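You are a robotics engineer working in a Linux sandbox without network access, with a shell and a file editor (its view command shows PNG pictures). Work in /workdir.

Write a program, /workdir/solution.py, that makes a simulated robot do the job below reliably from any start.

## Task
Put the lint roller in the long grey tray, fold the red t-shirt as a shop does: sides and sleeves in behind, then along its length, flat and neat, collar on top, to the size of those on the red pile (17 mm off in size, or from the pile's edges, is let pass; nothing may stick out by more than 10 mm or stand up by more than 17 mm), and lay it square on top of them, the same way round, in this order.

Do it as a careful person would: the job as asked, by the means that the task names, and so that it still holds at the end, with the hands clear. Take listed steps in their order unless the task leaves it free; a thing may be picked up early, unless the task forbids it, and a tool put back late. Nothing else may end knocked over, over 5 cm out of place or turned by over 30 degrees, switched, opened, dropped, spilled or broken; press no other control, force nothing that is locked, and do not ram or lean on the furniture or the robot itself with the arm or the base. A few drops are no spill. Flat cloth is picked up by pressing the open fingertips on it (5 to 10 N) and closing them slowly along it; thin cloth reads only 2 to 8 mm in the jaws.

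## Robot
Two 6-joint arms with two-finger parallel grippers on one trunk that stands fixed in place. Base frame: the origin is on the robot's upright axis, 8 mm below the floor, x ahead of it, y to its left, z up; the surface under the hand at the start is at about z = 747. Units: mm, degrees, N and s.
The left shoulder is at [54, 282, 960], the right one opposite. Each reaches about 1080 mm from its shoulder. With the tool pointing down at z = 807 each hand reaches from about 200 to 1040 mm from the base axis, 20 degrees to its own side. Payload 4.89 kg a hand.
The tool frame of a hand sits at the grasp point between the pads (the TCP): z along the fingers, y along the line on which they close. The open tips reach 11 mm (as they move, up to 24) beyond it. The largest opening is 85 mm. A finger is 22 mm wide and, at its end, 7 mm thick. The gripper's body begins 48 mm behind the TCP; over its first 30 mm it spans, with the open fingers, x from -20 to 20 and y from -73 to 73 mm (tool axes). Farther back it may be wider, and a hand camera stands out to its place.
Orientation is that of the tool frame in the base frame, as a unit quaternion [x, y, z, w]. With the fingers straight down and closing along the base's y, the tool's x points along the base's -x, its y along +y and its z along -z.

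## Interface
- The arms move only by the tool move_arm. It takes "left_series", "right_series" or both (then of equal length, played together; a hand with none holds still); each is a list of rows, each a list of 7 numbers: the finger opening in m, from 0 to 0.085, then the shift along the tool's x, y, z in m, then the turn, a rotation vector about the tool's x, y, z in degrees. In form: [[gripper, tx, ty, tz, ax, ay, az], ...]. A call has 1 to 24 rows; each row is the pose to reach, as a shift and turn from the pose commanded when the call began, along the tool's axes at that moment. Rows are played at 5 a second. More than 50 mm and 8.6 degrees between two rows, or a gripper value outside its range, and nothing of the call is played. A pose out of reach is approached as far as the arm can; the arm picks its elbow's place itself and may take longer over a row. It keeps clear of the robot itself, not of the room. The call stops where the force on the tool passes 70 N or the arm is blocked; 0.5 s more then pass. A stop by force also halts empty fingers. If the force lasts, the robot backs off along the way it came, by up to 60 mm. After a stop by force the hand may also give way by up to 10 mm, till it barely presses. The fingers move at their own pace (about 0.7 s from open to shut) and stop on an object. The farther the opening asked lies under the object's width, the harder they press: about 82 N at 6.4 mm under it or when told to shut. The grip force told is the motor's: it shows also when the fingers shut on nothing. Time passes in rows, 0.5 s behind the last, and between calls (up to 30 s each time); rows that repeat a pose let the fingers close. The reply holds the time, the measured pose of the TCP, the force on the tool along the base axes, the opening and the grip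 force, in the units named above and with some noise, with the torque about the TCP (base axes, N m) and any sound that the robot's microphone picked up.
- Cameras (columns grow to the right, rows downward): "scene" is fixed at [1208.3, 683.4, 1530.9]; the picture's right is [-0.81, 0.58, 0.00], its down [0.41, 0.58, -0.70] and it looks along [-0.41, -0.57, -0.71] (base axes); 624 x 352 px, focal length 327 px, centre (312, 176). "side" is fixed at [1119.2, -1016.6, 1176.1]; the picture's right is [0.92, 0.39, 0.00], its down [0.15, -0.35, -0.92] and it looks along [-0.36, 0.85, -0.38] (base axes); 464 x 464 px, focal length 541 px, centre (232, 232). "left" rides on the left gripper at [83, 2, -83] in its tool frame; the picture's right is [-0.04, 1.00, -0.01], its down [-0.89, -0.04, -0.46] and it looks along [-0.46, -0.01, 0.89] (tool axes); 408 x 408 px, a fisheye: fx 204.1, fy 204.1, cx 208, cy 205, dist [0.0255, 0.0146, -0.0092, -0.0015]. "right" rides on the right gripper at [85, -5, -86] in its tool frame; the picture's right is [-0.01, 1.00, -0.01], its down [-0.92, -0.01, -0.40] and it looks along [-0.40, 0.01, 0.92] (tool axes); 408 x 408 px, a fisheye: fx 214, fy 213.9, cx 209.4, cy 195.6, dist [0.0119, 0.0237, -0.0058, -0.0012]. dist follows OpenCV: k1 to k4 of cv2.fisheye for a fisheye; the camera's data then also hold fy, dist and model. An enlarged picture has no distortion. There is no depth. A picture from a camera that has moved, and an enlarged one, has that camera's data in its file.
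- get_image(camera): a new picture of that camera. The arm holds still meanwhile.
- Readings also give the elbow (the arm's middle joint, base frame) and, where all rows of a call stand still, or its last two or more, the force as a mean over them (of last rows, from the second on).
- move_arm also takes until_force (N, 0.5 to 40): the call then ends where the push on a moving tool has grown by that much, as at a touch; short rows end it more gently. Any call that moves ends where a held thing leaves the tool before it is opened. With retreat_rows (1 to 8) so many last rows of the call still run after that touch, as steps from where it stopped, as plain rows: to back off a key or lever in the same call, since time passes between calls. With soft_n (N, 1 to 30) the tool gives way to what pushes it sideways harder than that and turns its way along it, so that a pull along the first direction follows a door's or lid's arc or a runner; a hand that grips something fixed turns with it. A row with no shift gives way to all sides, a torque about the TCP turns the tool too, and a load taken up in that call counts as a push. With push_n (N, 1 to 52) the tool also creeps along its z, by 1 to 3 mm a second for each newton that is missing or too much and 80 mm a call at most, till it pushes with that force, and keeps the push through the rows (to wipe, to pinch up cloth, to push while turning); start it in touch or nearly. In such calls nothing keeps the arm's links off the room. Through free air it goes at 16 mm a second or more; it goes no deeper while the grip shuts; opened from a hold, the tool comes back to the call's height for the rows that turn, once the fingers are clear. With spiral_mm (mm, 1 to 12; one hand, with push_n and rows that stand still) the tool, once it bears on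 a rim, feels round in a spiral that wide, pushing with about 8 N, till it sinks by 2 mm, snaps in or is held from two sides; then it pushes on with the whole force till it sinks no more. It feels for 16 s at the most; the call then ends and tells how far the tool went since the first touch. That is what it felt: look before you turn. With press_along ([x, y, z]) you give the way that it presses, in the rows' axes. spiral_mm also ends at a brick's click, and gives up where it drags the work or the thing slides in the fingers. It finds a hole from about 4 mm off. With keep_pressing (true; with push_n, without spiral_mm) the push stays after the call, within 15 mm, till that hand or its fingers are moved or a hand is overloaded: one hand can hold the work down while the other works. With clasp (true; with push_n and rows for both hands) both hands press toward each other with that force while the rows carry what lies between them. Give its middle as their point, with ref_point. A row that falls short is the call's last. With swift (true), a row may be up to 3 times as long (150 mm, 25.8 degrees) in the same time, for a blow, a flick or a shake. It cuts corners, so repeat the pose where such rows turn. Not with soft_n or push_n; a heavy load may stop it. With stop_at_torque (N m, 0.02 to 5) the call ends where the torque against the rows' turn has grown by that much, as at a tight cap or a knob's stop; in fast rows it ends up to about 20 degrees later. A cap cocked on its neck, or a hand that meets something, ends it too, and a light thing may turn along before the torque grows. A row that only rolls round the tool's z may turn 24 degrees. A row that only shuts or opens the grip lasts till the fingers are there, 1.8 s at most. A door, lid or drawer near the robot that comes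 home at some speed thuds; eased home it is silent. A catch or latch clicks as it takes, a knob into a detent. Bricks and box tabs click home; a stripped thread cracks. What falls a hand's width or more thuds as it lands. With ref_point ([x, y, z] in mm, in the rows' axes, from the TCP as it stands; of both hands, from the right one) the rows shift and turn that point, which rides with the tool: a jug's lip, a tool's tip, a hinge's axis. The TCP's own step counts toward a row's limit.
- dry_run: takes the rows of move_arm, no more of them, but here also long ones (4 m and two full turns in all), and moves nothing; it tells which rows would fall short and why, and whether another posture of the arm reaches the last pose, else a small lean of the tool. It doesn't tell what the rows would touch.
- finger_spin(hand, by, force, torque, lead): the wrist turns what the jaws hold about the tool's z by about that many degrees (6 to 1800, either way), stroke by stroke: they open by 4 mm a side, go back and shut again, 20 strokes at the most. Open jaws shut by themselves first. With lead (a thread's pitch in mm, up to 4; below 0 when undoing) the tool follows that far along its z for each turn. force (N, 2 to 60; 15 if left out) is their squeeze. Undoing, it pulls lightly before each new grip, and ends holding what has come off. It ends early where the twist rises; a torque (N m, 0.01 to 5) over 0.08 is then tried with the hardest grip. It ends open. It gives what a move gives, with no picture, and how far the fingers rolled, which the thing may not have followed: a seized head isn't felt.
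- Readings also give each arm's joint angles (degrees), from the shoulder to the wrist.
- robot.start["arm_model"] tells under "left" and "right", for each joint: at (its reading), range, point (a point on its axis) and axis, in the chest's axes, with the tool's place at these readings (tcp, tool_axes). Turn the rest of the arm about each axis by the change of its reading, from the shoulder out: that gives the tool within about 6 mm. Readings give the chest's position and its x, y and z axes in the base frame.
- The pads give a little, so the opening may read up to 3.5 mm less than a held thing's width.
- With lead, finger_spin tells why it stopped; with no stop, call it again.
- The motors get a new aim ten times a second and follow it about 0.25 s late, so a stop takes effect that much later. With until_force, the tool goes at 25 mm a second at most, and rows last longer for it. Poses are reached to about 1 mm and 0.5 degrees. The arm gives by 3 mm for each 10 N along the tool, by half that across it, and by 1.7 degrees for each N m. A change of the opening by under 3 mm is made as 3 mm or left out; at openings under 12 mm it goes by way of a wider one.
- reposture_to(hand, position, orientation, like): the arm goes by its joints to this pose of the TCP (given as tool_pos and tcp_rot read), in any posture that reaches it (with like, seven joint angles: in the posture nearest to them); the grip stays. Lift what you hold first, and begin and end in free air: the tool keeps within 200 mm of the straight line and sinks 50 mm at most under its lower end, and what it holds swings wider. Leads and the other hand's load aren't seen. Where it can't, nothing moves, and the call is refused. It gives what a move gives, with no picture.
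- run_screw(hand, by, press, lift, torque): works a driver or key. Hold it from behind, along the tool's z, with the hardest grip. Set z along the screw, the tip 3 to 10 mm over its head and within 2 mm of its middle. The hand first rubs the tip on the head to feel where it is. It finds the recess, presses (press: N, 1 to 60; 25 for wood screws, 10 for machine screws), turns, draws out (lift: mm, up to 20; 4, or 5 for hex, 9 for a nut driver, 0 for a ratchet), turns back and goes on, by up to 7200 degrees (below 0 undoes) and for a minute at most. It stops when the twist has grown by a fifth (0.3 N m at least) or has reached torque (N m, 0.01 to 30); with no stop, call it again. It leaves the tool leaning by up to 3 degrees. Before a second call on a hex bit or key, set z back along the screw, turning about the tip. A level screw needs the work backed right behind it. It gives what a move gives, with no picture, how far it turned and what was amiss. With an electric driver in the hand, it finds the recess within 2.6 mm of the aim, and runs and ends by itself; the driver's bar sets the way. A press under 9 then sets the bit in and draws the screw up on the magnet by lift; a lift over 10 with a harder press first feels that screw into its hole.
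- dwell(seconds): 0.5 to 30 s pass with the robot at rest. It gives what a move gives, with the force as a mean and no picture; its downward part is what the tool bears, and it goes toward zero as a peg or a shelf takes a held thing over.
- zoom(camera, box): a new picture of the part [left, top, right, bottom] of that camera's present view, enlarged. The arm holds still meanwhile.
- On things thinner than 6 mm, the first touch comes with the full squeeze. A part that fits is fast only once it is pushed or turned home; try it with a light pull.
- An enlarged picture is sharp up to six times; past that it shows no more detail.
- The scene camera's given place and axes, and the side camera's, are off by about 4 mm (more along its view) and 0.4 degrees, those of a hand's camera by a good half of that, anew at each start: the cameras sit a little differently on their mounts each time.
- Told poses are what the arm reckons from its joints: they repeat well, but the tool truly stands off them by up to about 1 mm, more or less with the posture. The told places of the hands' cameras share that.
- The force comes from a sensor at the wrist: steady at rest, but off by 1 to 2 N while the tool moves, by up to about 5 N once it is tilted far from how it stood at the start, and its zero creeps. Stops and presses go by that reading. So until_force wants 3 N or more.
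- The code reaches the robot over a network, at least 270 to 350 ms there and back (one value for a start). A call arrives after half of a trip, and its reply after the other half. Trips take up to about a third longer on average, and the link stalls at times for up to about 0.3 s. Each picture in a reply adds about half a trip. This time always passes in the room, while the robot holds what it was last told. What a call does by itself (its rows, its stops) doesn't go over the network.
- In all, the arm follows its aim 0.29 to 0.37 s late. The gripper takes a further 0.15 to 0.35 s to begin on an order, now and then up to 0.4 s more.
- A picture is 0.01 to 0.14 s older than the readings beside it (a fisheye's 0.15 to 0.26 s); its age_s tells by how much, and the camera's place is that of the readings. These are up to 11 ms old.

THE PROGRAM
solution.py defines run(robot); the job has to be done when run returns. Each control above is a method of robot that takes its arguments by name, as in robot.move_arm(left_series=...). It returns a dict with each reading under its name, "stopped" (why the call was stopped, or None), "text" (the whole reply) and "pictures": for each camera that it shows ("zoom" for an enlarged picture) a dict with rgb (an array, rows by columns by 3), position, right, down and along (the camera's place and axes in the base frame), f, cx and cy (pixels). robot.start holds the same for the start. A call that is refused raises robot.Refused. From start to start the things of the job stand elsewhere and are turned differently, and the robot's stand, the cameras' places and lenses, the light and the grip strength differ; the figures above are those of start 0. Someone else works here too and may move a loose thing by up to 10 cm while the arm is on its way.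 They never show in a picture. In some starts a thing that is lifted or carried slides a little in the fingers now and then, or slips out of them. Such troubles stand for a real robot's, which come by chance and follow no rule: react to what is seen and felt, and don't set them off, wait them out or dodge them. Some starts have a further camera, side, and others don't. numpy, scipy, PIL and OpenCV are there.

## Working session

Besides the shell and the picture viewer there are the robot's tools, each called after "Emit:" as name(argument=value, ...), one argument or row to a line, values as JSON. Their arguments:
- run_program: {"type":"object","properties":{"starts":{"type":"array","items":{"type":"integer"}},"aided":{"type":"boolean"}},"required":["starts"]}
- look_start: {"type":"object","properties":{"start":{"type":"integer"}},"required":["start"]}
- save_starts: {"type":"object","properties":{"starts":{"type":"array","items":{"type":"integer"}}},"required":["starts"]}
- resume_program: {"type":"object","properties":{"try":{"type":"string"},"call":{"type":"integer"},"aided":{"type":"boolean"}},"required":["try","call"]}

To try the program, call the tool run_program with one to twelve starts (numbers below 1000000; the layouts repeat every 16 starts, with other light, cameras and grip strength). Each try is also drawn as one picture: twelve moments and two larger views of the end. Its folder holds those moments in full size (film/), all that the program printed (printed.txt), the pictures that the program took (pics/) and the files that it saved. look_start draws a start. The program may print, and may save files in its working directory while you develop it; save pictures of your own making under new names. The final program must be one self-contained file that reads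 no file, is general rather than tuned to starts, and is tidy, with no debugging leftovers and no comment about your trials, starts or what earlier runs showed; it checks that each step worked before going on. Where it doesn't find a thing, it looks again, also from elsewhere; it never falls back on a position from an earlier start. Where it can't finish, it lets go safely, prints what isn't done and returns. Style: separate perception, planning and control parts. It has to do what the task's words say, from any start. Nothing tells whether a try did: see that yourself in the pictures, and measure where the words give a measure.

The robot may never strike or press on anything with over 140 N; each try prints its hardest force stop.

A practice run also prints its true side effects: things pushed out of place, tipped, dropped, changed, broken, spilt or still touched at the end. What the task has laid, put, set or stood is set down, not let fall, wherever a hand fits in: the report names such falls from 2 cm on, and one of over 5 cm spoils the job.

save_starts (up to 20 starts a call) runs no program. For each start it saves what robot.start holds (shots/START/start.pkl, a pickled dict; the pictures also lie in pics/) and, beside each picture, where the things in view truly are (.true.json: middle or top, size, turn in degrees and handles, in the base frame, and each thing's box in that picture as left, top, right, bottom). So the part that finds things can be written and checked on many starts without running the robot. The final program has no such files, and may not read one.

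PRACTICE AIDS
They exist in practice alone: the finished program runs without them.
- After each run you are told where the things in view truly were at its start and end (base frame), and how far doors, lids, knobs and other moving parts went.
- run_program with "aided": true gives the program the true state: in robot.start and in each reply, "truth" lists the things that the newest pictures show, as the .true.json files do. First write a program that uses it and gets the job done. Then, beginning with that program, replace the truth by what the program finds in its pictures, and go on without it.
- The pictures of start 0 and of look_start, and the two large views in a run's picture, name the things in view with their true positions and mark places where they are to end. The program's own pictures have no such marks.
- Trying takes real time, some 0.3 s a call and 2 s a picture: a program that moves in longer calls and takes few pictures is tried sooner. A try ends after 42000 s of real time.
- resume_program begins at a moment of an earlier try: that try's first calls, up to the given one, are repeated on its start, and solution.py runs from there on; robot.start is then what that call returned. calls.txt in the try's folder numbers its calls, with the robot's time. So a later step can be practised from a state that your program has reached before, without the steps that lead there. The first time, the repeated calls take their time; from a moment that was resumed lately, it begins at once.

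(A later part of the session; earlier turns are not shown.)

View /workdir/dev/scenes0.png

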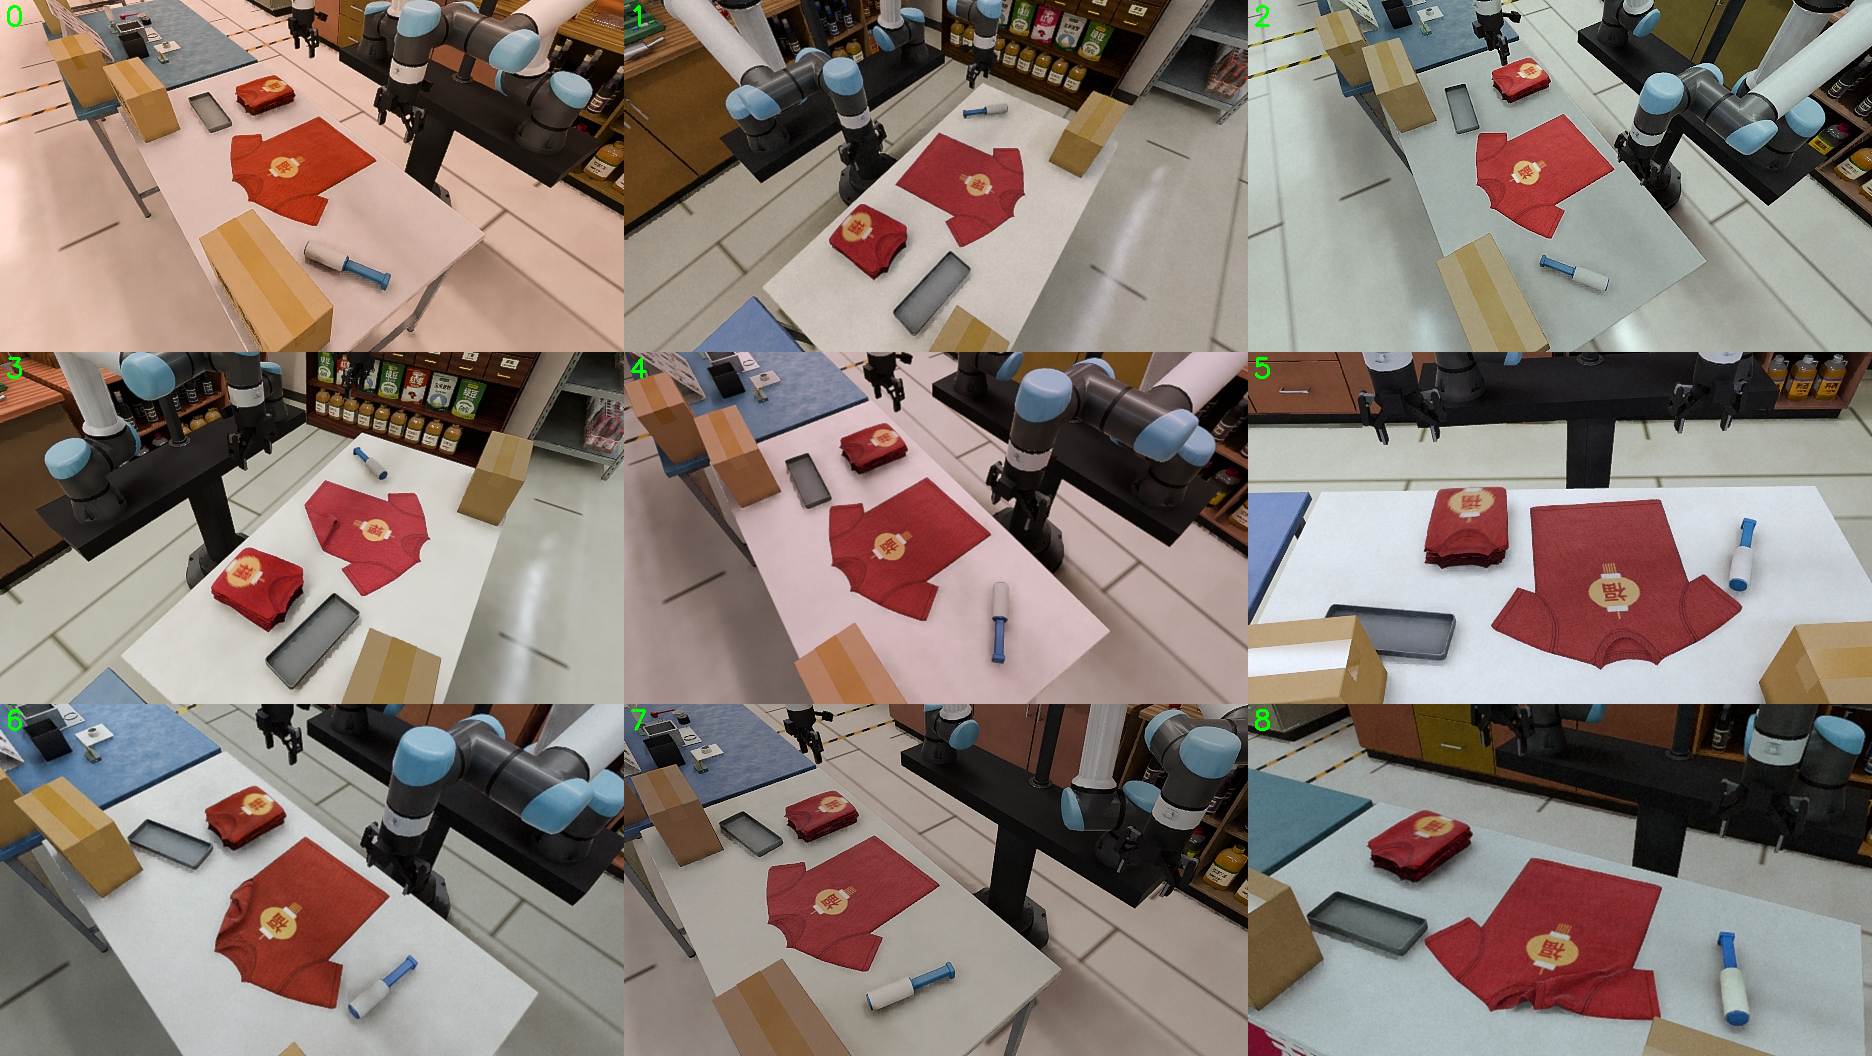

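View /workdir/dev/scenes1.png

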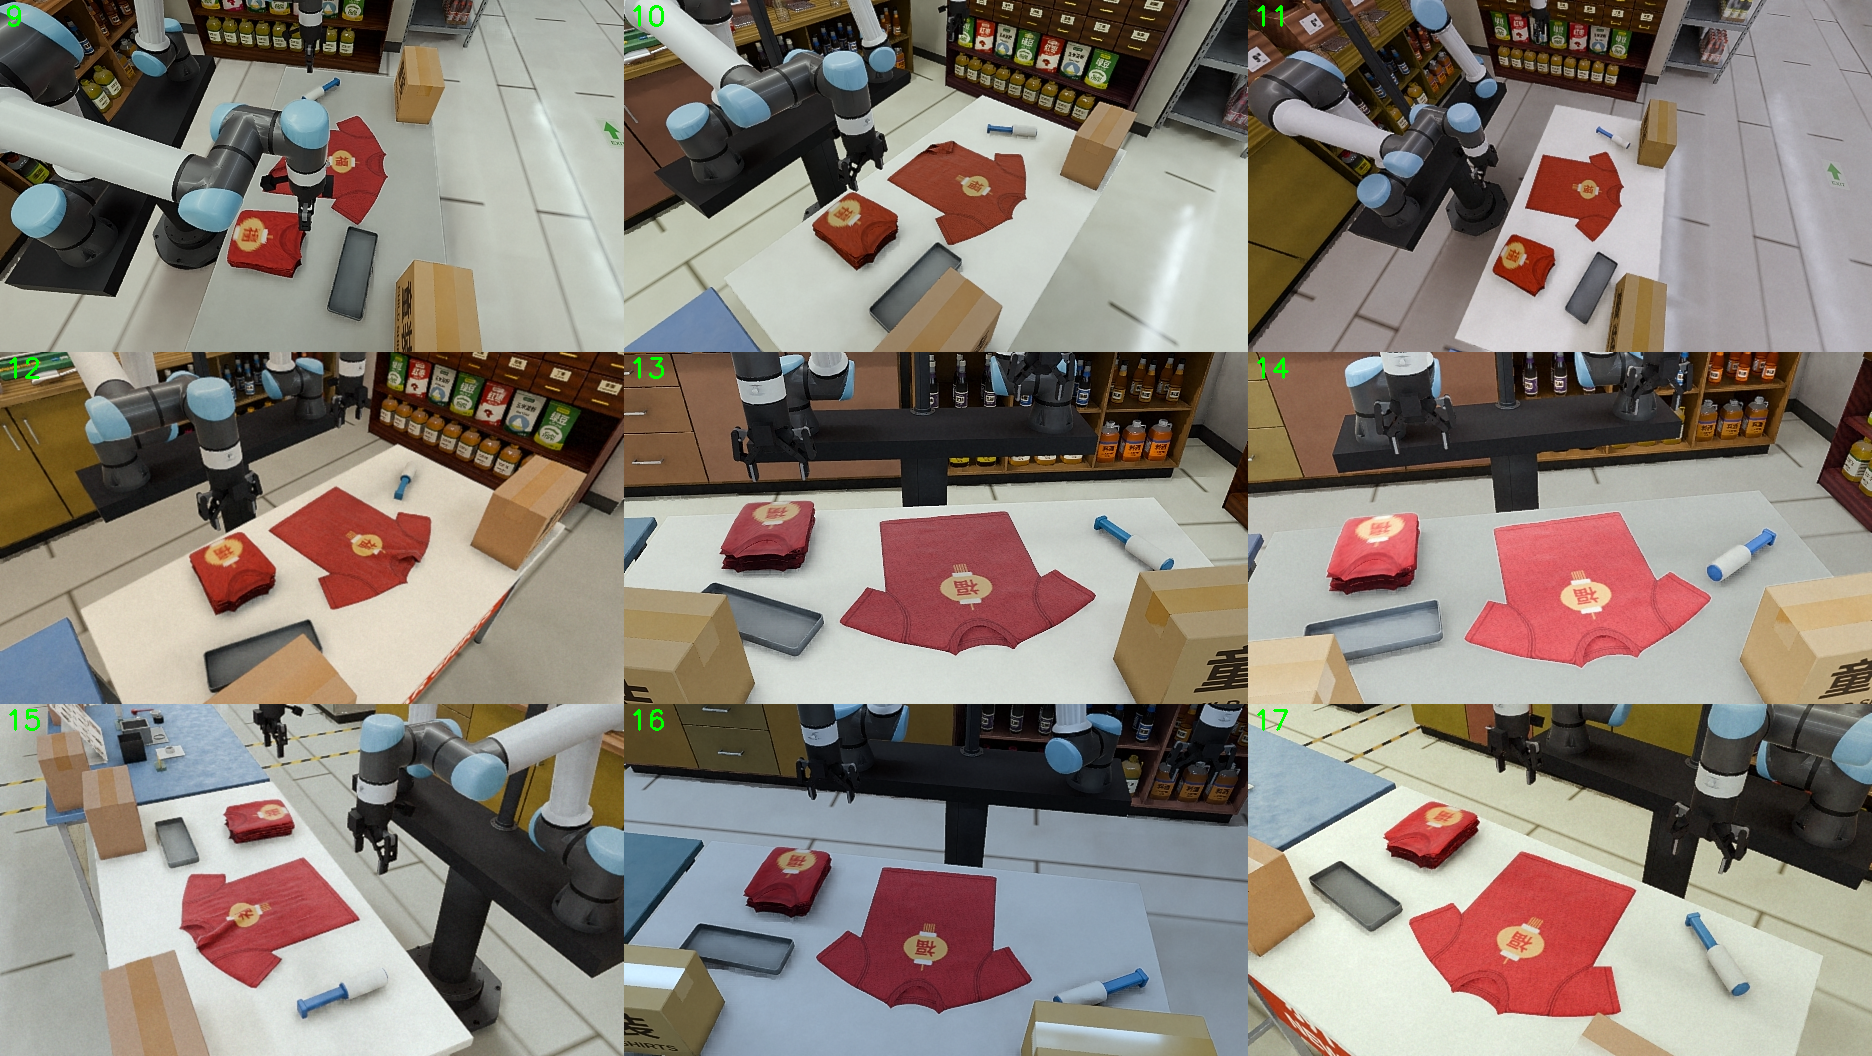

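```bash
cd /workdir && cat > dev/truths.py <<'E'
import json,glob,pickle,numpy as np,sys
def truth(s):
    T={}
    for f in sorted(glob.glob(f'/workdir/shots/{s}/pics/*.true.json')):
        for t in json.load(open(f))['things']:
            T[(t['name'],tuple(t.get('centre',t.get('top'))))]=t
    return list(T.values())
if __name__=='__main__':
  for s in range(20):
    d=pickle.load(open(f'shots/{s}/start.pkl','rb'))
    print('==',s,list(d['pictures']),d['left_tool_pos'],d['right_tool_pos'],d['pictures']['scene']['position'],d['pictures']['scene']['f'])
    for t in truth(s):
        print('  ',{k:v for k,v in t.items() if k not in('box','corners','tilt','lies_open')})
E
python3 dev/truths.py
```

```text
== 0 ['scene', 'right', 'left', 'side'] [651.2, 259.5, 1012.6] [567.7, -271.0, 1004.0] [1208.3  683.4 1530.9] 327.3
   {'name': 'lint roller', 'centre': [896.0, 390.0, 771.0], 'size': [46.0, 222.0, 46.0], 'yaw': -151.0, 'foot_top_z': [747.0, 794.0]}
   {'name': 'roller tray', 'top': [903.0, -479.0, 751.0], 'size': [256.0, 90.0], 'yaw': -93.0}
   {'name': 'red t-shirt', 'centre': [781.0, -26.0, 750.0], 'top_z': 756.0, 'own_corners': [[545.0, 134.0, 749.0], [554.0, -199.0, 750.0], [902.0, -276.0, 750.0], [889.0, 229.0, 750.0]], 'neck': [984.0, -21.0, 749.0]}
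   {'name': 'folded red t-shirt', 'centre': [674.0, -428.0, 799.0], 'size': [189.0, 229.0, 21.0], 'yaw': -92.0, 'foot_top_z': [789.0, 810.0]}
   {'name': 'folded red t-shirt', 'centre': [672.0, -429.0, 778.0], 'size': [189.0, 229.0, 21.0], 'yaw': -91.0, 'foot_top_z': [766.0, 791.0]}
   {'name': 'folded red t-shirt', 'centre': [678.0, -437.0, 757.0], 'size': [189.0, 229.0, 21.0], 'yaw': -93.0, 'foot_top_z': [745.0, 770.0]}
== 1 ['scene', 'right', 'left', 'side'] [583.4, 260.2, 975.7] [588.5, -300.3, 1013.6] [1100.3 -569.6 1666. ] 286.6
   {'name': 'lint roller', 'centre': [579.0, 355.0, 758.0], 'size': [42.0, 205.0, 42.0], 'yaw': -37.0, 'foot_top_z': [736.0, 779.0]}
   {'name': 'roller tray', 'top': [939.0, -402.0, 740.0], 'size': [252.0, 87.0], 'yaw': -91.0}
   {'name': 'red t-shirt', 'centre': [759.0, 0.0, 739.0], 'top_z': 745.0, 'own_corners': [[502.0, 122.0, 738.0], [561.0, -205.0, 739.0], [917.0, -228.0, 739.0], [827.0, 268.0, 739.0]], 'neck': [959.0, 36.0, 738.0]}
   {'name': 'folded red t-shirt', 'centre': [675.0, -421.0, 788.0], 'size': [189.0, 229.0, 21.0], 'yaw': -80.0, 'foot_top_z': [778.0, 799.0]}
   {'name': 'folded red t-shirt', 'centre': [676.0, -416.0, 767.0], 'size': [189.0, 229.0, 21.0], 'yaw': -79.0, 'foot_top_z': [755.0, 780.0]}
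   {'name': 'folded red t-shirt', 'centre': [683.0, -423.0, 746.0], 'size': [189.0, 229.0, 21.0], 'yaw': -82.0, 'foot_top_z': [734.0, 759.0]}
== 2 ['scene', 'right', 'left', 'side'] [595.5, 269.9, 975.1] [697.1, -292.9, 1039.4] [1026.   535.9 1674.5] 305.2
   {'name': 'lint roller', 'centre': [849.0, 359.0, 757.0], 'size': [42.0, 204.0, 42.0], 'yaw': 35.0, 'foot_top_z': [736.0, 778.0]}
   {'name': 'roller tray', 'top': [836.0, -448.0, 740.0], 'size': [254.0, 88.0], 'yaw': -103.0}
   {'name': 'red t-shirt', 'centre': [733.0, -27.0, 738.0], 'top_z': 743.0, 'own_corners': [[503.0, 142.0, 738.0], [500.0, -191.0, 738.0], [845.0, -281.0, 739.0], [850.0, 224.0, 739.0]], 'neck': [936.0, -29.0, 737.0]}
   {'name': 'folded red t-shirt', 'centre': [559.0, -439.0, 788.0], 'size': [189.0, 229.0, 21.0], 'yaw': -92.0, 'foot_top_z': [777.0, 798.0]}
   {'name': 'folded red t-shirt', 'centre': [561.0, -436.0, 767.0], 'size': [189.0, 229.0, 21.0], 'yaw': -91.0, 'foot_top_z': [754.0, 779.0]}
   {'name': 'folded red t-shirt', 'centre': [567.0, -444.0, 746.0], 'size': [189.0, 229.0, 21.0], 'yaw': -93.0, 'foot_top_z': [733.0, 758.0]}
   {'name': 'long grey tray', 'centre': [836.0, -448.0, 748.0], 'size': [260.0, 94.0, 24.0], 'yaw': -103.0, 'foot_top_z': [736.0, 759.0]}
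== 3 ['scene', 'right', 'left', 'side'] [534.2, 349.9, 1050.0] [539.7, -150.9, 1048.2] [1073.1 -635.8 1516. ] 316.9
   {'name': 'lint roller', 'centre': [599.0, 416.0, 753.0], 'size': [43.0, 210.0, 43.0], 'yaw': -118.0, 'foot_top_z': [731.0, 774.0]}
   {'name': 'roller tray', 'top': [867.0, -334.0, 735.0], 'size': [253.0, 89.0], 'yaw': -97.0}
   {'name': 'red t-shirt', 'centre': [766.0, 94.0, 734.0], 'top_z': 762.0, 'own_corners': [[512.0, 225.0, 733.0], [682.0, 47.0, 737.0], [907.0, -146.0, 733.0], [844.0, 355.0, 733.0]], 'neck': [963.0, 115.0, 733.0]}
   {'name': 'folded red t-shirt', 'centre': [660.0, -309.0, 783.0], 'size': [189.0, 229.0, 21.0], 'yaw': -82.0, 'foot_top_z': [773.0, 793.0]}
   {'name': 'folded red t-shirt', 'centre': [661.0, -304.0, 762.0], 'size': [189.0, 229.0, 21.0], 'yaw': -80.0, 'foot_top_z': [749.0, 774.0]}
   {'name': 'folded red t-shirt', 'centre': [668.0, -311.0, 741.0], 'size': [189.0, 229.0, 21.0], 'yaw': -83.0, 'foot_top_z': [729.0, 753.0]}
== 4 ['scene', 'right', 'left', 'side'] [658.0, 273.3, 1059.1] [594.6, -256.5, 1042.4] [1091.2  520.8 1635. ] 348.6
   {'name': 'lint roller', 'centre': [738.0, 365.0, 757.0], 'size': [43.0, 205.0, 43.0], 'yaw': 130.0, 'foot_top_z': [735.0, 778.0]}
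   {'name': 'roller tray', 'top': [848.0, -448.0, 739.0], 'size': [250.0, 87.0], 'yaw': -102.0}
   {'name': 'red t-shirt', 'centre': [759.0, -25.0, 738.0], 'top_z': 743.0, 'own_corners': [[535.0, 152.0, 737.0], [519.0, -180.0, 738.0], [861.0, -282.0, 738.0], [885.0, 222.0, 738.0]], 'neck': [961.0, -34.0, 737.0]}
   {'name': 'folded red t-shirt', 'centre': [589.0, -410.0, 787.0], 'size': [189.0, 229.0, 21.0], 'yaw': -100.0, 'foot_top_z': [777.0, 798.0]}
   {'name': 'folded red t-shirt', 'centre': [587.0, -412.0, 766.0], 'size': [189.0, 229.0, 21.0], 'yaw': -99.0, 'foot_top_z': [754.0, 779.0]}
   {'name': 'folded red t-shirt', 'centre': [592.0, -420.0, 745.0], 'size': [189.0, 229.0, 21.0], 'yaw': -102.0, 'foot_top_z': [733.0, 758.0]}
   {'name': 'long grey tray', 'centre': [848.0, -448.0, 748.0], 'size': [256.0, 93.0, 24.0], 'yaw': -102.0, 'foot_top_z': [735.0, 760.0]}
== 5 ['scene', 'right', 'left', 'side'] [628.8, 116.3, 1015.4] [640.9, -454.9, 1037.2] [1420.1 -249.4 1575.9] 483.6
   {'name': 'lint roller', 'centre': [746.0, 235.0, 751.0], 'size': [42.0, 202.0, 42.0], 'yaw': -117.0, 'foot_top_z': [730.0, 772.0]}
   {'name': 'roller tray', 'top': [874.0, -539.0, 734.0], 'size': [254.0, 88.0], 'yaw': -101.0}
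   {'name': 'red t-shirt', 'centre': [773.0, -73.0, 733.0], 'top_z': 738.0, 'own_corners': [[543.0, 96.0, 732.0], [539.0, -237.0, 733.0], [885.0, -327.0, 733.0], [890.0, 178.0, 733.0]], 'neck': [975.0, -75.0, 732.0]}
   {'name': 'folded red t-shirt', 'centre': [614.0, -381.0, 782.0], 'size': [189.0, 229.0, 21.0], 'yaw': -94.0, 'foot_top_z': [772.0, 793.0]}
   {'name': 'folded red t-shirt', 'centre': [616.0, -379.0, 761.0], 'size': [189.0, 229.0, 21.0], 'yaw': -93.0, 'foot_top_z': [749.0, 773.0]}
   {'name': 'folded red t-shirt', 'centre': [619.0, -387.0, 740.0], 'size': [189.0, 229.0, 21.0], 'yaw': -95.0, 'foot_top_z': [728.0, 753.0]}
   {'name': 'long grey tray', 'centre': [874.0, -539.0, 742.0], 'size': [260.0, 94.0, 24.0], 'yaw': -101.0, 'foot_top_z': [730.0, 754.0]}
== 6 ['scene', 'right', 'left', 'side'] [654.8, 247.0, 1018.9] [566.8, -194.5, 1028.7] [1064.3  470.1 1605.8] 368.2
   {'name': 'lint roller', 'centre': [723.0, 353.0, 754.0], 'size': [41.0, 198.0, 41.0], 'yaw': -93.0, 'foot_top_z': [733.0, 775.0]}
   {'name': 'roller tray', 'top': [872.0, -389.0, 737.0], 'size': [252.0, 92.0], 'yaw': -68.0}
   {'name': 'red t-shirt', 'centre': [752.0, 50.0, 737.0], 'top_z': 769.0, 'own_corners': [[513.0, 192.0, 735.0], [539.0, -139.0, 735.0], [853.0, -97.0, 748.0], [852.0, 304.0, 736.0]], 'neck': [956.0, 57.0, 735.0]}
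   {'name': 'folded red t-shirt', 'centre': [646.0, -310.0, 785.0], 'size': [189.0, 229.0, 21.0], 'yaw': -93.0, 'foot_top_z': [775.0, 796.0]}
   {'name': 'folded red t-shirt', 'centre': [644.0, -312.0, 764.0], 'size': [189.0, 229.0, 21.0], 'yaw': -91.0, 'foot_top_z': [752.0, 777.0]}
   {'name': 'folded red t-shirt', 'centre': [650.0, -320.0, 743.0], 'size': [189.0, 229.0, 21.0], 'yaw': -94.0, 'foot_top_z': [731.0, 756.0]}
== 7 ['scene', 'right', 'left', 'side'] [404.9, 589.2, 1043.2] [622.8, -392.8, 1004.8] [1098.1  748.5 1613.5] 396.7
   {'name': 'lint roller', 'centre': [811.0, 335.0, 767.0], 'size': [44.0, 212.0, 44.0], 'yaw': -106.0, 'foot_top_z': [745.0, 789.0]}
   {'name': 'roller tray', 'top': [861.0, -494.0, 748.0], 'size': [244.0, 92.0], 'yaw': -82.0}
   {'name': 'red t-shirt', 'centre': [769.0, -40.0, 747.0], 'top_z': 752.0, 'own_corners': [[532.0, 118.0, 746.0], [543.0, -215.0, 747.0], [893.0, -288.0, 747.0], [875.0, 216.0, 747.0]], 'neck': [972.0, -33.0, 746.0]}
   {'name': 'folded red t-shirt', 'centre': [640.0, -398.0, 797.0], 'size': [189.0, 229.0, 21.0], 'yaw': -94.0, 'foot_top_z': [786.0, 807.0]}
   {'name': 'folded red t-shirt', 'centre': [639.0, -399.0, 775.0], 'size': [189.0, 229.0, 21.0], 'yaw': -92.0, 'foot_top_z': [763.0, 788.0]}
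   {'name': 'folded red t-shirt', 'centre': [644.0, -407.0, 755.0], 'size': [189.0, 229.0, 21.0], 'yaw': -95.0, 'foot_top_z': [742.0, 767.0]}
   {'name': 'long grey tray', 'centre': [861.0, -494.0, 757.0], 'size': [250.0, 98.0, 24.0], 'yaw': -82.0, 'foot_top_z': [745.0, 769.0]}
== 8 ['scene', 'right', 'left', 'side'] [622.6, 336.6, 1001.6] [579.6, -202.9, 1040.9] [1384.4  399.7 1466.4] 483.6
   {'name': 'lint roller', 'centre': [711.0, 377.0, 765.0], 'size': [41.0, 200.0, 41.0], 'yaw': -70.0, 'foot_top_z': [744.0, 786.0]}
   {'name': 'roller tray', 'top': [940.0, -331.0, 748.0], 'size': [245.0, 88.0], 'yaw': -83.0}
   {'name': 'red t-shirt', 'centre': [769.0, 39.0, 747.0], 'top_z': 773.0, 'own_corners': [[516.0, 171.0, 746.0], [567.0, -158.0, 747.0], [923.0, -187.0, 746.0], [865.0, 287.0, 745.0]], 'neck': [958.0, 65.0, 762.0]}
   {'name': 'folded red t-shirt', 'centre': [685.0, -410.0, 796.0], 'size': [189.0, 229.0, 21.0], 'yaw': -93.0, 'foot_top_z': [786.0, 807.0]}
   {'name': 'folded red t-shirt', 'centre': [684.0, -416.0, 775.0], 'size': [189.0, 229.0, 21.0], 'yaw': -92.0, 'foot_top_z': [763.0, 787.0]}
   {'name': 'folded red t-shirt', 'centre': [690.0, -424.0, 754.0], 'size': [189.0, 229.0, 21.0], 'yaw': -95.0, 'foot_top_z': [742.0, 767.0]}
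== 9 ['scene', 'right', 'left', 'side'] [665.6, 235.8, 998.0] [708.3, -383.8, 1027.8] [ 747.6 -723.2 1646.2] 297.5
   {'name': 'lint roller', 'centre': [704.0, 385.0, 760.0], 'size': [43.0, 209.0, 43.0], 'yaw': 137.0, 'foot_top_z': [738.0, 782.0]}
   {'name': 'roller tray', 'top': [847.0, -425.0, 742.0], 'size': [259.0, 93.0], 'yaw': -103.0}
   {'name': 'red t-shirt', 'centre': [766.0, -12.0, 742.0], 'top_z': 765.0, 'own_corners': [[719.0, 66.0, 757.0], [524.0, -167.0, 743.0], [869.0, -264.0, 741.0], [877.0, 241.0, 741.0]], 'neck': [961.0, -13.0, 740.0]}
   {'name': 'folded red t-shirt', 'centre': [583.0, -360.0, 790.0], 'size': [189.0, 229.0, 21.0], 'yaw': -93.0, 'foot_top_z': [780.0, 801.0]}
   {'name': 'folded red t-shirt', 'centre': [584.0, -358.0, 769.0], 'size': [189.0, 229.0, 21.0], 'yaw': -91.0, 'foot_top_z': [757.0, 781.0]}
   {'name': 'folded red t-shirt', 'centre': [589.0, -365.0, 748.0], 'size': [189.0, 229.0, 21.0], 'yaw': -94.0, 'foot_top_z': [736.0, 761.0]}
   {'name': 'long grey tray', 'centre': [847.0, -425.0, 751.0], 'size': [264.0, 99.0, 24.0], 'yaw': -103.0, 'foot_top_z': [738.0, 763.0]}
   {'name': 'child shirts carton', 'centre': [1025.0, -585.0, 836.0], 'size': [259.0, 136.0, 195.0], 'yaw': -96.0, 'foot_top_z': [738.0, 933.0]}
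== 10 ['scene', 'right', 'left', 'side'] [388.1, 627.3, 1003.9] [672.8, -309.8, 1000.1] [1115.2 -689.  1538.4] 313.6
   {'name': 'lint roller', 'centre': [798.0, 410.0, 758.0], 'size': [42.0, 203.0, 42.0], 'yaw': -66.0, 'foot_top_z': [736.0, 779.0]}
   {'name': 'roller tray', 'top': [866.0, -378.0, 740.0], 'size': [263.0, 91.0], 'yaw': -98.0}
   {'name': 'red t-shirt', 'centre': [776.0, 45.0, 739.0], 'top_z': 766.0, 'own_corners': [[641.0, 146.0, 754.0], [533.0, -102.0, 738.0], [874.0, -213.0, 739.0], [902.0, 290.0, 738.0]], 'neck': [977.0, 33.0, 738.0]}
   {'name': 'folded red t-shirt', 'centre': [610.0, -330.0, 788.0], 'size': [189.0, 229.0, 21.0], 'yaw': -92.0, 'foot_top_z': [778.0, 799.0]}
   {'name': 'folded red t-shirt', 'centre': [611.0, -327.0, 767.0], 'size': [189.0, 229.0, 21.0], 'yaw': -91.0, 'foot_top_z': [755.0, 780.0]}
   {'name': 'folded red t-shirt', 'centre': [617.0, -335.0, 746.0], 'size': [189.0, 229.0, 21.0], 'yaw': -94.0, 'foot_top_z': [734.0, 759.0]}
   {'name': 'long grey tray', 'centre': [866.0, -378.0, 749.0], 'size': [269.0, 97.0, 24.0], 'yaw': -98.0, 'foot_top_z': [737.0, 761.0]}
   {'name': 'child shirts carton', 'centre': [1003.0, -514.0, 830.0], 'size': [266.0, 134.0, 188.0], 'yaw': -98.0, 'foot_top_z': [736.0, 924.0]}
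== 11 ['scene', 'right', 'left', 'side'] [410.7, 582.4, 1114.5] [483.3, -283.8, 1078.6] [ 865.7 -705.2 1842. ] 255.1
   {'name': 'lint roller', 'centre': [897.0, 307.0, 763.0], 'size': [42.0, 203.0, 42.0], 'yaw': -114.0, 'foot_top_z': [742.0, 784.0]}
   {'name': 'roller tray', 'top': [939.0, -487.0, 746.0], 'size': [258.0, 93.0], 'yaw': -108.0}
   {'name': 'red t-shirt', 'centre': [789.0, -55.0, 744.0], 'top_z': 750.0, 'own_corners': [[550.0, 101.0, 744.0], [565.0, -231.0, 744.0], [915.0, -302.0, 745.0], [892.0, 202.0, 745.0]], 'neck': [992.0, -46.0, 744.0]}
   {'name': 'folded red t-shirt', 'centre': [659.0, -476.0, 794.0], 'size': [189.0, 229.0, 21.0], 'yaw': -99.0, 'foot_top_z': [784.0, 804.0]}
   {'name': 'folded red t-shirt', 'centre': [658.0, -481.0, 773.0], 'size': [189.0, 229.0, 21.0], 'yaw': -97.0, 'foot_top_z': [760.0, 785.0]}
   {'name': 'folded red t-shirt', 'centre': [663.0, -489.0, 752.0], 'size': [189.0, 229.0, 21.0], 'yaw': -100.0, 'foot_top_z': [740.0, 764.0]}
== 12 ['scene', 'right', 'left', 'side'] [524.8, 198.9, 1000.8] [700.3, -331.9, 999.9] [1276.5 -585.1 1529.7] 354.1
   {'name': 'lint roller', 'centre': [671.0, 373.0, 765.0], 'size': [43.0, 205.0, 43.0], 'yaw': 26.0, 'foot_top_z': [743.0, 786.0]}
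   {'name': 'roller tray', 'top': [898.0, -414.0, 747.0], 'size': [257.0, 87.0], 'yaw': -110.0}
   {'name': 'red t-shirt', 'centre': [763.0, 28.0, 746.0], 'top_z': 768.0, 'own_corners': [[518.0, 169.0, 745.0], [552.0, -163.0, 745.0], [910.0, -200.0, 745.0], [860.0, 280.0, 745.0]], 'neck': [952.0, 61.0, 745.0]}
   {'name': 'folded red t-shirt', 'centre': [648.0, -343.0, 795.0], 'size': [189.0, 229.0, 21.0], 'yaw': -95.0, 'foot_top_z': [785.0, 806.0]}
   {'name': 'folded red t-shirt', 'centre': [646.0, -347.0, 774.0], 'size': [189.0, 229.0, 21.0], 'yaw': -94.0, 'foot_top_z': [762.0, 787.0]}
   {'name': 'folded red t-shirt', 'centre': [652.0, -355.0, 753.0], 'size': [189.0, 229.0, 21.0], 'yaw': -96.0, 'foot_top_z': [741.0, 766.0]}
   {'name': 'long grey tray', 'centre': [898.0, -414.0, 755.0], 'size': [263.0, 93.0, 24.0], 'yaw': -110.0, 'foot_top_z': [743.0, 767.0]}
   {'name': 'child shirts carton', 'centre': [1073.0, -520.0, 847.0], 'size': [279.0, 144.0, 206.0], 'yaw': -92.0, 'foot_top_z': [743.0, 950.0]}
== 13 ['scene', 'right', 'left', 'side'] [503.6, 246.1, 1055.2] [729.9, -301.7, 987.6] [1570.   -47.2 1425.4] 483.6
   {'name': 'lint roller', 'centre': [689.0, 454.0, 768.0], 'size': [43.0, 206.0, 43.0], 'yaw': -66.0, 'foot_top_z': [747.0, 790.0]}
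   {'name': 'roller tray', 'top': [880.0, -363.0, 751.0], 'size': [261.0, 89.0], 'yaw': -114.0}
   {'name': 'red t-shirt', 'centre': [765.0, 54.0, 749.0], 'top_z': 754.0, 'own_corners': [[520.0, 200.0, 749.0], [549.0, -132.0, 749.0], [902.0, -187.0, 750.0], [858.0, 315.0, 750.0]], 'neck': [967.0, 72.0, 748.0]}
   {'name': 'folded red t-shirt', 'centre': [627.0, -375.0, 799.0], 'size': [189.0, 229.0, 21.0], 'yaw': -91.0, 'foot_top_z': [788.0, 809.0]}
   {'name': 'folded red t-shirt', 'centre': [626.0, -376.0, 778.0], 'size': [189.0, 229.0, 21.0], 'yaw': -90.0, 'foot_top_z': [765.0, 790.0]}
   {'name': 'folded red t-shirt', 'centre': [632.0, -384.0, 757.0], 'size': [189.0, 229.0, 21.0], 'yaw': -92.0, 'foot_top_z': [744.0, 769.0]}
   {'name': 'long grey tray', 'centre': [880.0, -363.0, 759.0], 'size': [267.0, 95.0, 24.0], 'yaw': -114.0, 'foot_top_z': [747.0, 770.0]}
   {'name': 'child shirts carton', 'centre': [1071.0, -480.0, 847.0], 'size': [295.0, 141.0, 201.0], 'yaw': -100.0, 'foot_top_z': [747.0, 948.0]}
== 14 ['scene', 'right', 'left', 'side'] [602.4, 255.9, 1062.2] [652.4, -245.9, 1050.8] [1543.2 -157.8 1501.4] 483.6
   {'name': 'lint roller', 'centre': [796.0, 436.0, 772.0], 'size': [45.0, 216.0, 45.0], 'yaw': -153.0, 'foot_top_z': [749.0, 794.0]}
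   {'name': 'roller tray', 'top': [856.0, -381.0, 753.0], 'size': [250.0, 89.0], 'yaw': -86.0}
   {'name': 'red t-shirt', 'centre': [793.0, 48.0, 752.0], 'top_z': 757.0, 'own_corners': [[560.0, 213.0, 751.0], [562.0, -120.0, 752.0], [909.0, -203.0, 752.0], [905.0, 301.0, 752.0]], 'neck': [995.0, 50.0, 751.0]}
   {'name': 'folded red t-shirt', 'centre': [626.0, -388.0, 801.0], 'size': [189.0, 229.0, 21.0], 'yaw': -94.0, 'foot_top_z': [791.0, 812.0]}
   {'name': 'folded red t-shirt', 'centre': [626.0, -388.0, 780.0], 'size': [189.0, 229.0, 21.0], 'yaw': -93.0, 'foot_top_z': [768.0, 792.0]}
   {'name': 'folded red t-shirt', 'centre': [630.0, -395.0, 759.0], 'size': [189.0, 229.0, 21.0], 'yaw': -96.0, 'foot_top_z': [747.0, 772.0]}
   {'name': 'long grey tray', 'centre': [856.0, -381.0, 762.0], 'size': [256.0, 94.0, 24.0], 'yaw': -86.0, 'foot_top_z': [749.0, 774.0]}
== 15 ['scene', 'right', 'left', 'side'] [619.4, 231.7, 1044.1] [579.9, -348.0, 1065.4] [1124.2  918.1 1647.2] 483.6
   {'name': 'lint roller', 'centre': [733.0, 326.0, 769.0], 'size': [44.0, 214.0, 44.0], 'yaw': 88.0, 'foot_top_z': [747.0, 792.0]}
   {'name': 'roller tray', 'top': [893.0, -474.0, 751.0], 'size': [259.0, 92.0], 'yaw': -95.0}
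   {'name': 'red t-shirt', 'centre': [786.0, -39.0, 750.0], 'top_z': 773.0, 'own_corners': [[555.0, 125.0, 749.0], [559.0, -209.0, 749.0], [912.0, -277.0, 749.0], [906.0, 201.0, 749.0]], 'neck': [979.0, -21.0, 749.0]}
   {'name': 'folded red t-shirt', 'centre': [617.0, -436.0, 799.0], 'size': [189.0, 229.0, 21.0], 'yaw': -100.0, 'foot_top_z': [789.0, 810.0]}
   {'name': 'folded red t-shirt', 'centre': [615.0, -439.0, 778.0], 'size': [189.0, 229.0, 21.0], 'yaw': -99.0, 'foot_top_z': [766.0, 790.0]}
   {'name': 'folded red t-shirt', 'centre': [620.0, -448.0, 757.0], 'size': [189.0, 229.0, 21.0], 'yaw': -102.0, 'foot_top_z': [745.0, 770.0]}
== 16 ['scene', 'right', 'left', 'side'] [401.3, 598.3, 1037.9] [622.5, -286.6, 1034.9] [1524.4  107.7 1670.2] 464.1
   {'name': 'lint roller', 'centre': [896.0, 390.0, 771.0], 'size': [46.0, 222.0, 46.0], 'yaw': -151.0, 'foot_top_z': [747.0, 794.0]}
   {'name': 'roller tray', 'top': [903.0, -479.0, 751.0], 'size': [256.0, 90.0], 'yaw': -93.0}
   {'name': 'red t-shirt', 'centre': [781.0, -27.0, 750.0], 'top_z': 756.0, 'own_corners': [[545.0, 134.0, 749.0], [554.0, -199.0, 750.0], [902.0, -276.0, 750.0], [889.0, 229.0, 750.0]], 'neck': [984.0, -21.0, 749.0]}
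   {'name': 'folded red t-shirt', 'centre': [673.0, -428.0, 799.0], 'size': [189.0, 229.0, 21.0], 'yaw': -92.0, 'foot_top_z': [789.0, 810.0]}
   {'name': 'folded red t-shirt', 'centre': [672.0, -429.0, 778.0], 'size': [189.0, 229.0, 21.0], 'yaw': -91.0, 'foot_top_z': [766.0, 791.0]}
   {'name': 'folded red t-shirt', 'centre': [678.0, -437.0, 757.0], 'size': [189.0, 229.0, 21.0], 'yaw': -94.0, 'foot_top_z': [745.0, 770.0]}
   {'name': 'long grey tray', 'centre': [903.0, -479.0, 760.0], 'size': [261.0, 96.0, 24.0], 'yaw': -93.0, 'foot_top_z': [748.0, 772.0]}
== 17 ['scene', 'right', 'left', 'side'] [586.8, 278.4, 974.4] [572.3, -191.2, 984.8] [1283.5  479.  1518.6] 466.3
   {'name': 'lint roller', 'centre': [579.0, 355.0, 758.0], 'size': [42.0, 205.0, 42.0], 'yaw': -37.0, 'foot_top_z': [736.0, 779.0]}
   {'name': 'roller tray', 'top': [939.0, -402.0, 740.0], 'size': [252.0, 87.0], 'yaw': -91.0}
   {'name': 'red t-shirt', 'centre': [759.0, 0.0, 739.0], 'top_z': 745.0, 'own_corners': [[502.0, 122.0, 738.0], [561.0, -205.0, 739.0], [917.0, -228.0, 739.0], [827.0, 268.0, 739.0]], 'neck': [959.0, 36.0, 738.0]}
   {'name': 'folded red t-shirt', 'centre': [675.0, -421.0, 788.0], 'size': [189.0, 229.0, 21.0], 'yaw': -80.0, 'foot_top_z': [778.0, 799.0]}
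   {'name': 'folded red t-shirt', 'centre': [676.0, -416.0, 767.0], 'size': [189.0, 229.0, 21.0], 'yaw': -79.0, 'foot_top_z': [755.0, 780.0]}
   {'name': 'folded red t-shirt', 'centre': [683.0, -422.0, 746.0], 'size': [189.0, 229.0, 21.0], 'yaw': -82.0, 'foot_top_z': [734.0, 759.0]}
== 18 ['scene', 'right', 'left', 'side'] [635.4, 217.2, 983.2] [663.5, -317.0, 1017.0] [ 998.3  554.3 1671.2] 302.5
   {'name': 'lint roller', 'centre': [849.0, 359.0, 757.0], 'size': [42.0, 204.0, 42.0], 'yaw': 35.0, 'foot_top_z': [736.0, 778.0]}
   {'name': 'roller tray', 'top': [836.0, -448.0, 740.0], 'size': [254.0, 88.0], 'yaw': -103.0}
   {'name': 'red t-shirt', 'centre': [733.0, -27.0, 738.0], 'top_z': 743.0, 'own_corners': [[503.0, 142.0, 738.0], [500.0, -191.0, 738.0], [845.0, -281.0, 739.0], [850.0, 224.0, 739.0]], 'neck': [936.0, -29.0, 737.0]}
   {'name': 'folded red t-shirt', 'centre': [559.0, -439.0, 788.0], 'size': [189.0, 229.0, 21.0], 'yaw': -92.0, 'foot_top_z': [777.0, 798.0]}
   {'name': 'folded red t-shirt', 'centre': [561.0, -436.0, 767.0], 'size': [189.0, 229.0, 21.0], 'yaw': -91.0, 'foot_top_z': [754.0, 779.0]}
   {'name': 'folded red t-shirt', 'centre': [567.0, -444.0, 746.0], 'size': [189.0, 229.0, 21.0], 'yaw': -93.0, 'foot_top_z': [733.0, 758.0]}
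   {'name': 'long grey tray', 'centre': [836.0, -448.0, 748.0], 'size': [260.0, 94.0, 24.0], 'yaw': -103.0, 'foot_top_z': [736.0, 759.0]}
== 19 ['scene', 'right', 'left', 'side'] [530.1, 279.5, 973.8] [512.5, -226.8, 1049.8] [ 1.3342e+03 -8.0000e-01  1.6111e+03] 468.1
   {'name': 'lint roller', 'centre': [599.0, 416.0, 753.0], 'size': [43.0, 210.0, 43.0], 'yaw': -118.0, 'foot_top_z': [731.0, 774.0]}
   {'name': 'roller tray', 'top': [866.0, -334.0, 735.0], 'size': [253.0, 89.0], 'yaw': -97.0}
   {'name': 'red t-shirt', 'centre': [766.0, 94.0, 734.0], 'top_z': 762.0, 'own_corners': [[512.0, 225.0, 733.0], [682.0, 47.0, 737.0], [907.0, -146.0, 733.0], [844.0, 354.0, 733.0]], 'neck': [963.0, 115.0, 733.0]}
   {'name': 'folded red t-shirt', 'centre': [660.0, -309.0, 783.0], 'size': [189.0, 229.0, 21.0], 'yaw': -82.0, 'foot_top_z': [773.0, 793.0]}
   {'name': 'folded red t-shirt', 'centre': [661.0, -304.0, 762.0], 'size': [189.0, 229.0, 21.0], 'yaw': -80.0, 'foot_top_z': [749.0, 774.0]}
   {'name': 'folded red t-shirt', 'centre': [668.0, -311.0, 741.0], 'size': [189.0, 229.0, 21.0], 'yaw': -83.0, 'foot_top_z': [729.0, 753.0]}
```

```bash
cd /workdir && cat > solution.py <<'E'
import numpy as np, time, os, pickle
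def proj(c,p):
    d=np.array(p)-c['position']
    return np.array([c['cx']+c['f']*d@c['right']/(d@c['along']),c['cy']+c['f']*d@c['down']/(d@c['along'])])
def run(robot):
    print(os.getcwd(), os.listdir('.'))
    s=robot.start
    print(s['truth'])
    T=s['truth']
    T=T['things'] if isinstance(T,dict) else T
    for name,r in (('red t-shirt',300),('folded red t-shirt',150)):
        t=[t for t in T if t['name']==name][0]
        for cam in ('scene','side'):
            c=s['pictures'][cam]
            u=proj(c,t['centre']); k=r*c['f']/np.linalg.norm(np.array(t['centre'])-c['position'])
            t0=time.time()
            try:
                z=robot.zoom(camera=cam,box=[max(0,int(u[0]-k)),int(u[1]-k*.8),int(u[0]+k),int(u[1]+k*.8)])
                print(time.time()-t0,z['text'],{a:(b.shape if a=='rgb' else b) for a,b in z['pictures']['zoom'].items()})
            except robot.Refused as e: print(e)
    t0=time.time()
    r=robot.move_arm(left_series=[[0.085,0,-0.01*i,0,0,0,0] for i in range(1,21)])
    print(time.time()-t0,r['text'],r.keys(),r['pictures'].keys())
    t0=time.time()
    z=robot.zoom(camera='left',box=[50,50,358,358])
    print(time.time()-t0,z['text'],{a:(b.shape if a=='rgb' else b) for a,b in z['pictures']['zoom'].items()})
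    r=robot.dry_run(left_series=[[0.085,-0.5,0,0.2,0,0,0]])
    print(r)
E
```

```text
(no output)
```

Emit:
run_program(
  starts=[0,3],
  aided=true,
)

```text
start 0: the program ran to its end; ended at 8 s after 7 calls; force stops 0; side effects: none; picture: runs/002_start0/film.png
truly, at the start (base frame, mm): lint roller middle [896.0, 390.0, 771.0], turned -151.0 degrees; roller tray top [903.0, -479.0, 751.0], turned -93.0 degrees; red t-shirt middle [781.0, -26.0, 750.0], its own corners (two of the hem, then the upper outer ends) [[545.0, 134.0, 749.0], [554.0, -199.0, 750.0], [902.0, -276.0, 750.0], [889.0, 229.0, 750.0]], the middle of its top edge [984.0, -21.0, 749.0], 100% lying open; folded red t-shirt middle [674.0, -428.0, 799.0], turned -92.0 degrees; folded red t-shirt middle [672.0, -429.0, 778.0], turned -91.0 degrees; folded red t-shirt middle [678.0, -437.0, 757.0], turned -93.0 degrees
truly, at the end (base frame, mm): lint roller middle [896.0, 390.0, 771.0], turned -151.0 degrees; roller tray top [903.0, -479.0, 751.0], turned -93.0 degrees; red t-shirt middle [781.0, -26.0, 750.0], its own corners (two of the hem, then the upper outer ends) [[545.0, 134.0, 749.0], [554.0, -199.0, 750.0], [902.0, -276.0, 750.0], [889.0, 229.0, 750.0]], the middle of its top edge [984.0, -21.0, 749.0], 100% lying open; folded red t-shirt middle [674.0, -428.0, 799.0], turned -92.0 degrees; folded red t-shirt middle [672.0, -429.0, 778.0], turned -91.0 degrees; folded red t-shirt middle [678.0, -437.0, 757.0], turned -93.0 degrees
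.0]
right_finger_gap: 85.3
right_grasp_force: 0.1
right_joint angles: [1.7, 6.0, 0.0, 104.4, 110.4, 90.0, 1.7]
right_elbow: [104.1, -412.1, 1383.0]
left joints allow a turn about the tool's z of: [190.0, -150.0]
chest position: [-0.1, -0.1, 960.0]
chest axes: [[1.0, 0.0, 0.0], [0.0, 1.0, 0.0], [0.0, 0.0, 1.0]] dict_keys(['stopped', 'text', 't', 'left_tool_pos', 'left_tcp_rot', 'left_ft_force', 'left_torque', 'left_finger_gap', 'left_grasp_force', 'left_joint angles', 'left_elbow', 'right_tool_pos', 'right_tcp_rot', 'right_ft_force', 'right_torque', 'right_finger_gap', 'right_grasp_force', 'right_joint angles', 'right_elbow', "left joints allow a turn about the tool's z of", 'chest position', 'chest axes', 'truth', 'pictures']) dict_keys([])
0.8276340961456299 0.82 times; it has an f, cx and cy of its own {'position': array([ 569.5,   61.8, 1096.1]), 'right': array([0.0372, 0.9993, 0.0112]), 'down': array([ 0.8875, -0.0382,  0.4593]), 'along': array([ 0.4594, -0.0072, -0.8882]), 'f': 168.3, 'cx': 212.4, 'cy': 206.0, 'age_s': 0.231, 'rgb': (408, 408, 3)}
{'stopped': None, 'text': 'left hand would fall short: row 1 (row 1: joint 3 at its end (1 is at the shoulder); short by 283.0 mm and 0.0 degrees; no clear posture reaches the last pose from here)', 'left hand would fall short': 'row 1 (row 1: joint 3 at its end (1 is at the shoulder); short by 283.0 mm and 0.0 degrees; no clear posture reaches the last pose from here)', 'truth': [{'name': 'lint roller', 'centre': [896.0, 390.0, 771.0], 'size': [46.0, 222.0, 46.0], 'yaw': -151.0, 'tilt': 0, 'foot_top_z': [747.0, 794.0]}, {'name': 'roller tray', 'top': [903.0, -479.0, 751.0], 'size': [256.0, 90.0], 'yaw': -93.0}, {'name': 'red t-shirt', 'centre': [781.0, -26.0, 750.0], 'corners': [[889.0, 229.0, 750.0], [545.0, 134.0, 749.0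], [554.0, -199.0, 750.0], [902.0, -276.0, 750.0]], 'top_z': 756.0, 'own_corners': [[545.0, 134.0, 749.0], [554.0, -199.0, 750.0], [902.0, -276.0, 750.0], [889.0, 229.0, 750.0]], 'lies_open': 1.0, 'neck': [984.0, -21.0, 749.0]}, {'name': 'folded red t-shirt', 'centre': [674.0, -428.0, 799.0], 'size': [189.0, 229.0, 21.0], 'yaw': -92.0, 'tilt': 0, 'foot_top_z': [789.0, 810.0]}, {'name': 'folded red t-shirt', 'centre': [672.0, -429.0, 778.0], 'size': [189.0, 229.0, 21.0], 'yaw': -91.0, 'tilt': 0, 'foot_top_z': [766.0, 791.0]}, {'name': 'folded red t-shirt', 'centre': [678.0, -437.0, 757.0], 'size': [189.0, 229.0, 21.0], 'yaw': -93.0, 'tilt': 0, 'foot_top_z': [745.0, 770.0]}], 'pictures': {}}

start 3: the program ran to its end; ended at 8 s after 7 calls; force stops 0; side effects: none; picture: runs/002_start3/film.png
truly, at the start (base frame, mm): lint roller middle [599.0, 416.0, 753.0], turned -118.0 degrees; roller tray top [867.0, -334.0, 735.0], turned -97.0 degrees; red t-shirt middle [766.0, 94.0, 734.0], its own corners (two of the hem, then the upper outer ends) [[512.0, 225.0, 733.0], [682.0, 47.0, 737.0], [907.0, -146.0, 733.0], [844.0, 355.0, 733.0]], the middle of its top edge [963.0, 115.0, 733.0], 98% lying open; folded red t-shirt middle [660.0, -309.0, 783.0], turned -82.0 degrees; folded red t-shirt middle [661.0, -304.0, 762.0], turned -80.0 degrees; folded red t-shirt middle [668.0, -311.0, 741.0], turned -83.0 degrees
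truly, at the end (base frame, mm): lint roller middle [599.0, 416.0, 753.0], turned -118.0 degrees; roller tray top [867.0, -334.0, 735.0], turned -97.0 degrees; red t-shirt middle [766.0, 94.0, 734.0], its own corners (two of the hem, then the upper outer ends) [[512.0, 225.0, 733.0], [682.0, 47.0, 737.0], [907.0, -146.0, 733.0], [844.0, 355.0, 733.0]], the middle of its top edge [963.0, 115.0, 733.0], 98% lying open; folded red t-shirt middle [660.0, -309.0, 783.0], turned -82.0 degrees; folded red t-shirt middle [661.0, -304.0, 762.0], turned -80.0 degrees; folded red t-shirt middle [668.0, -311.0, 741.0], turned -83.0 degrees
.0, 0.0]
right_finger_gap: 85.2
right_grasp_force: 0.1
right_joint angles: [15.2, 7.1, 0.0, 96.4, 103.4, 90.0, 15.2]
right_elbow: [109.2, -400.1, 1382.0]
left joints allow a turn about the tool's z of: [190.0, -160.0]
chest position: [0.1, 0.1, 959.9]
chest axes: [[1.0, 0.0, 0.0], [0.0, 1.0, 0.0], [0.0, 0.0, 1.0]] dict_keys(['stopped', 'text', 't', 'left_tool_pos', 'left_tcp_rot', 'left_ft_force', 'left_torque', 'left_finger_gap', 'left_grasp_force', 'left_joint angles', 'left_elbow', 'right_tool_pos', 'right_tcp_rot', 'right_ft_force', 'right_torque', 'right_finger_gap', 'right_grasp_force', 'right_joint angles', 'right_elbow', "left joints allow a turn about the tool's z of", 'chest position', 'chest axes', 'truth', 'pictures']) dict_keys([])
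0.7408657073974609 0.89 times; it has an f, cx and cy of its own {'position': array([ 453.4,  149.1, 1134.4]), 'right': array([-0.013 ,  0.9988, -0.0473]), 'down': array([0.931 , 0.0294, 0.364 ]), 'along': array([ 0.365 , -0.0393, -0.9302]), 'f': 187.6, 'cx': 202.6, 'cy': 184.4, 'age_s': 0.21, 'rgb': (408, 408, 3)}
{'stopped': None, 'text': 'left hand would fall short: row 1 (row 1: joint 3 at its end (1 is at the shoulder); short by 114.0 mm and 0.0 degrees; no clear posture reaches the last pose from here)', 'left hand would fall short': 'row 1 (row 1: joint 3 at its end (1 is at the shoulder); short by 114.0 mm and 0.0 degrees; no clear posture reaches the last pose from here)', 'truth': [{'name': 'lint roller', 'centre': [599.0, 416.0, 753.0], 'size': [43.0, 210.0, 43.0], 'yaw': -118.0, 'tilt': 0, 'foot_top_z': [731.0, 774.0]}, {'name': 'roller tray', 'top': [867.0, -334.0, 735.0], 'size': [253.0, 89.0], 'yaw': -97.0}, {'name': 'red t-shirt', 'centre': [766.0, 94.0, 734.0], 'corners': [[833.0, 361.0, 734.0], [512.0, 225.0, 733.0], [898.0, -154.0, 734.0], [943.0, -64.0, 732.0]], 'top_z': 762.0, 'own_corners': [[512.0, 225.0, 733.0], [682.0, 47.0, 737.0], [907.0, -146.0, 733.0], [844.0, 355.0, 733.0]], 'lies_open': 0.98, 'neck': [963.0, 115.0, 733.0]}, {'name': 'folded red t-shirt', 'centre': [660.0, -309.0, 783.0], 'size': [189.0, 229.0, 21.0], 'yaw': -82.0, 'tilt': 0, 'foot_top_z': [773.0, 793.0]}, {'name': 'folded red t-shirt', 'centre': [661.0, -304.0, 762.0], 'size': [189.0, 229.0, 21.0], 'yaw': -80.0, 'tilt': 0, 'foot_top_z': [749.0, 774.0]}, {'name': 'folded red t-shirt', 'centre': [668.0, -311.0, 741.0], 'size': [189.0, 229.0, 21.0], 'yaw': -83.0, 'tilt': 0, 'foot_top_z': [729.0, 753.0]}], 'pictures': {}}
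```

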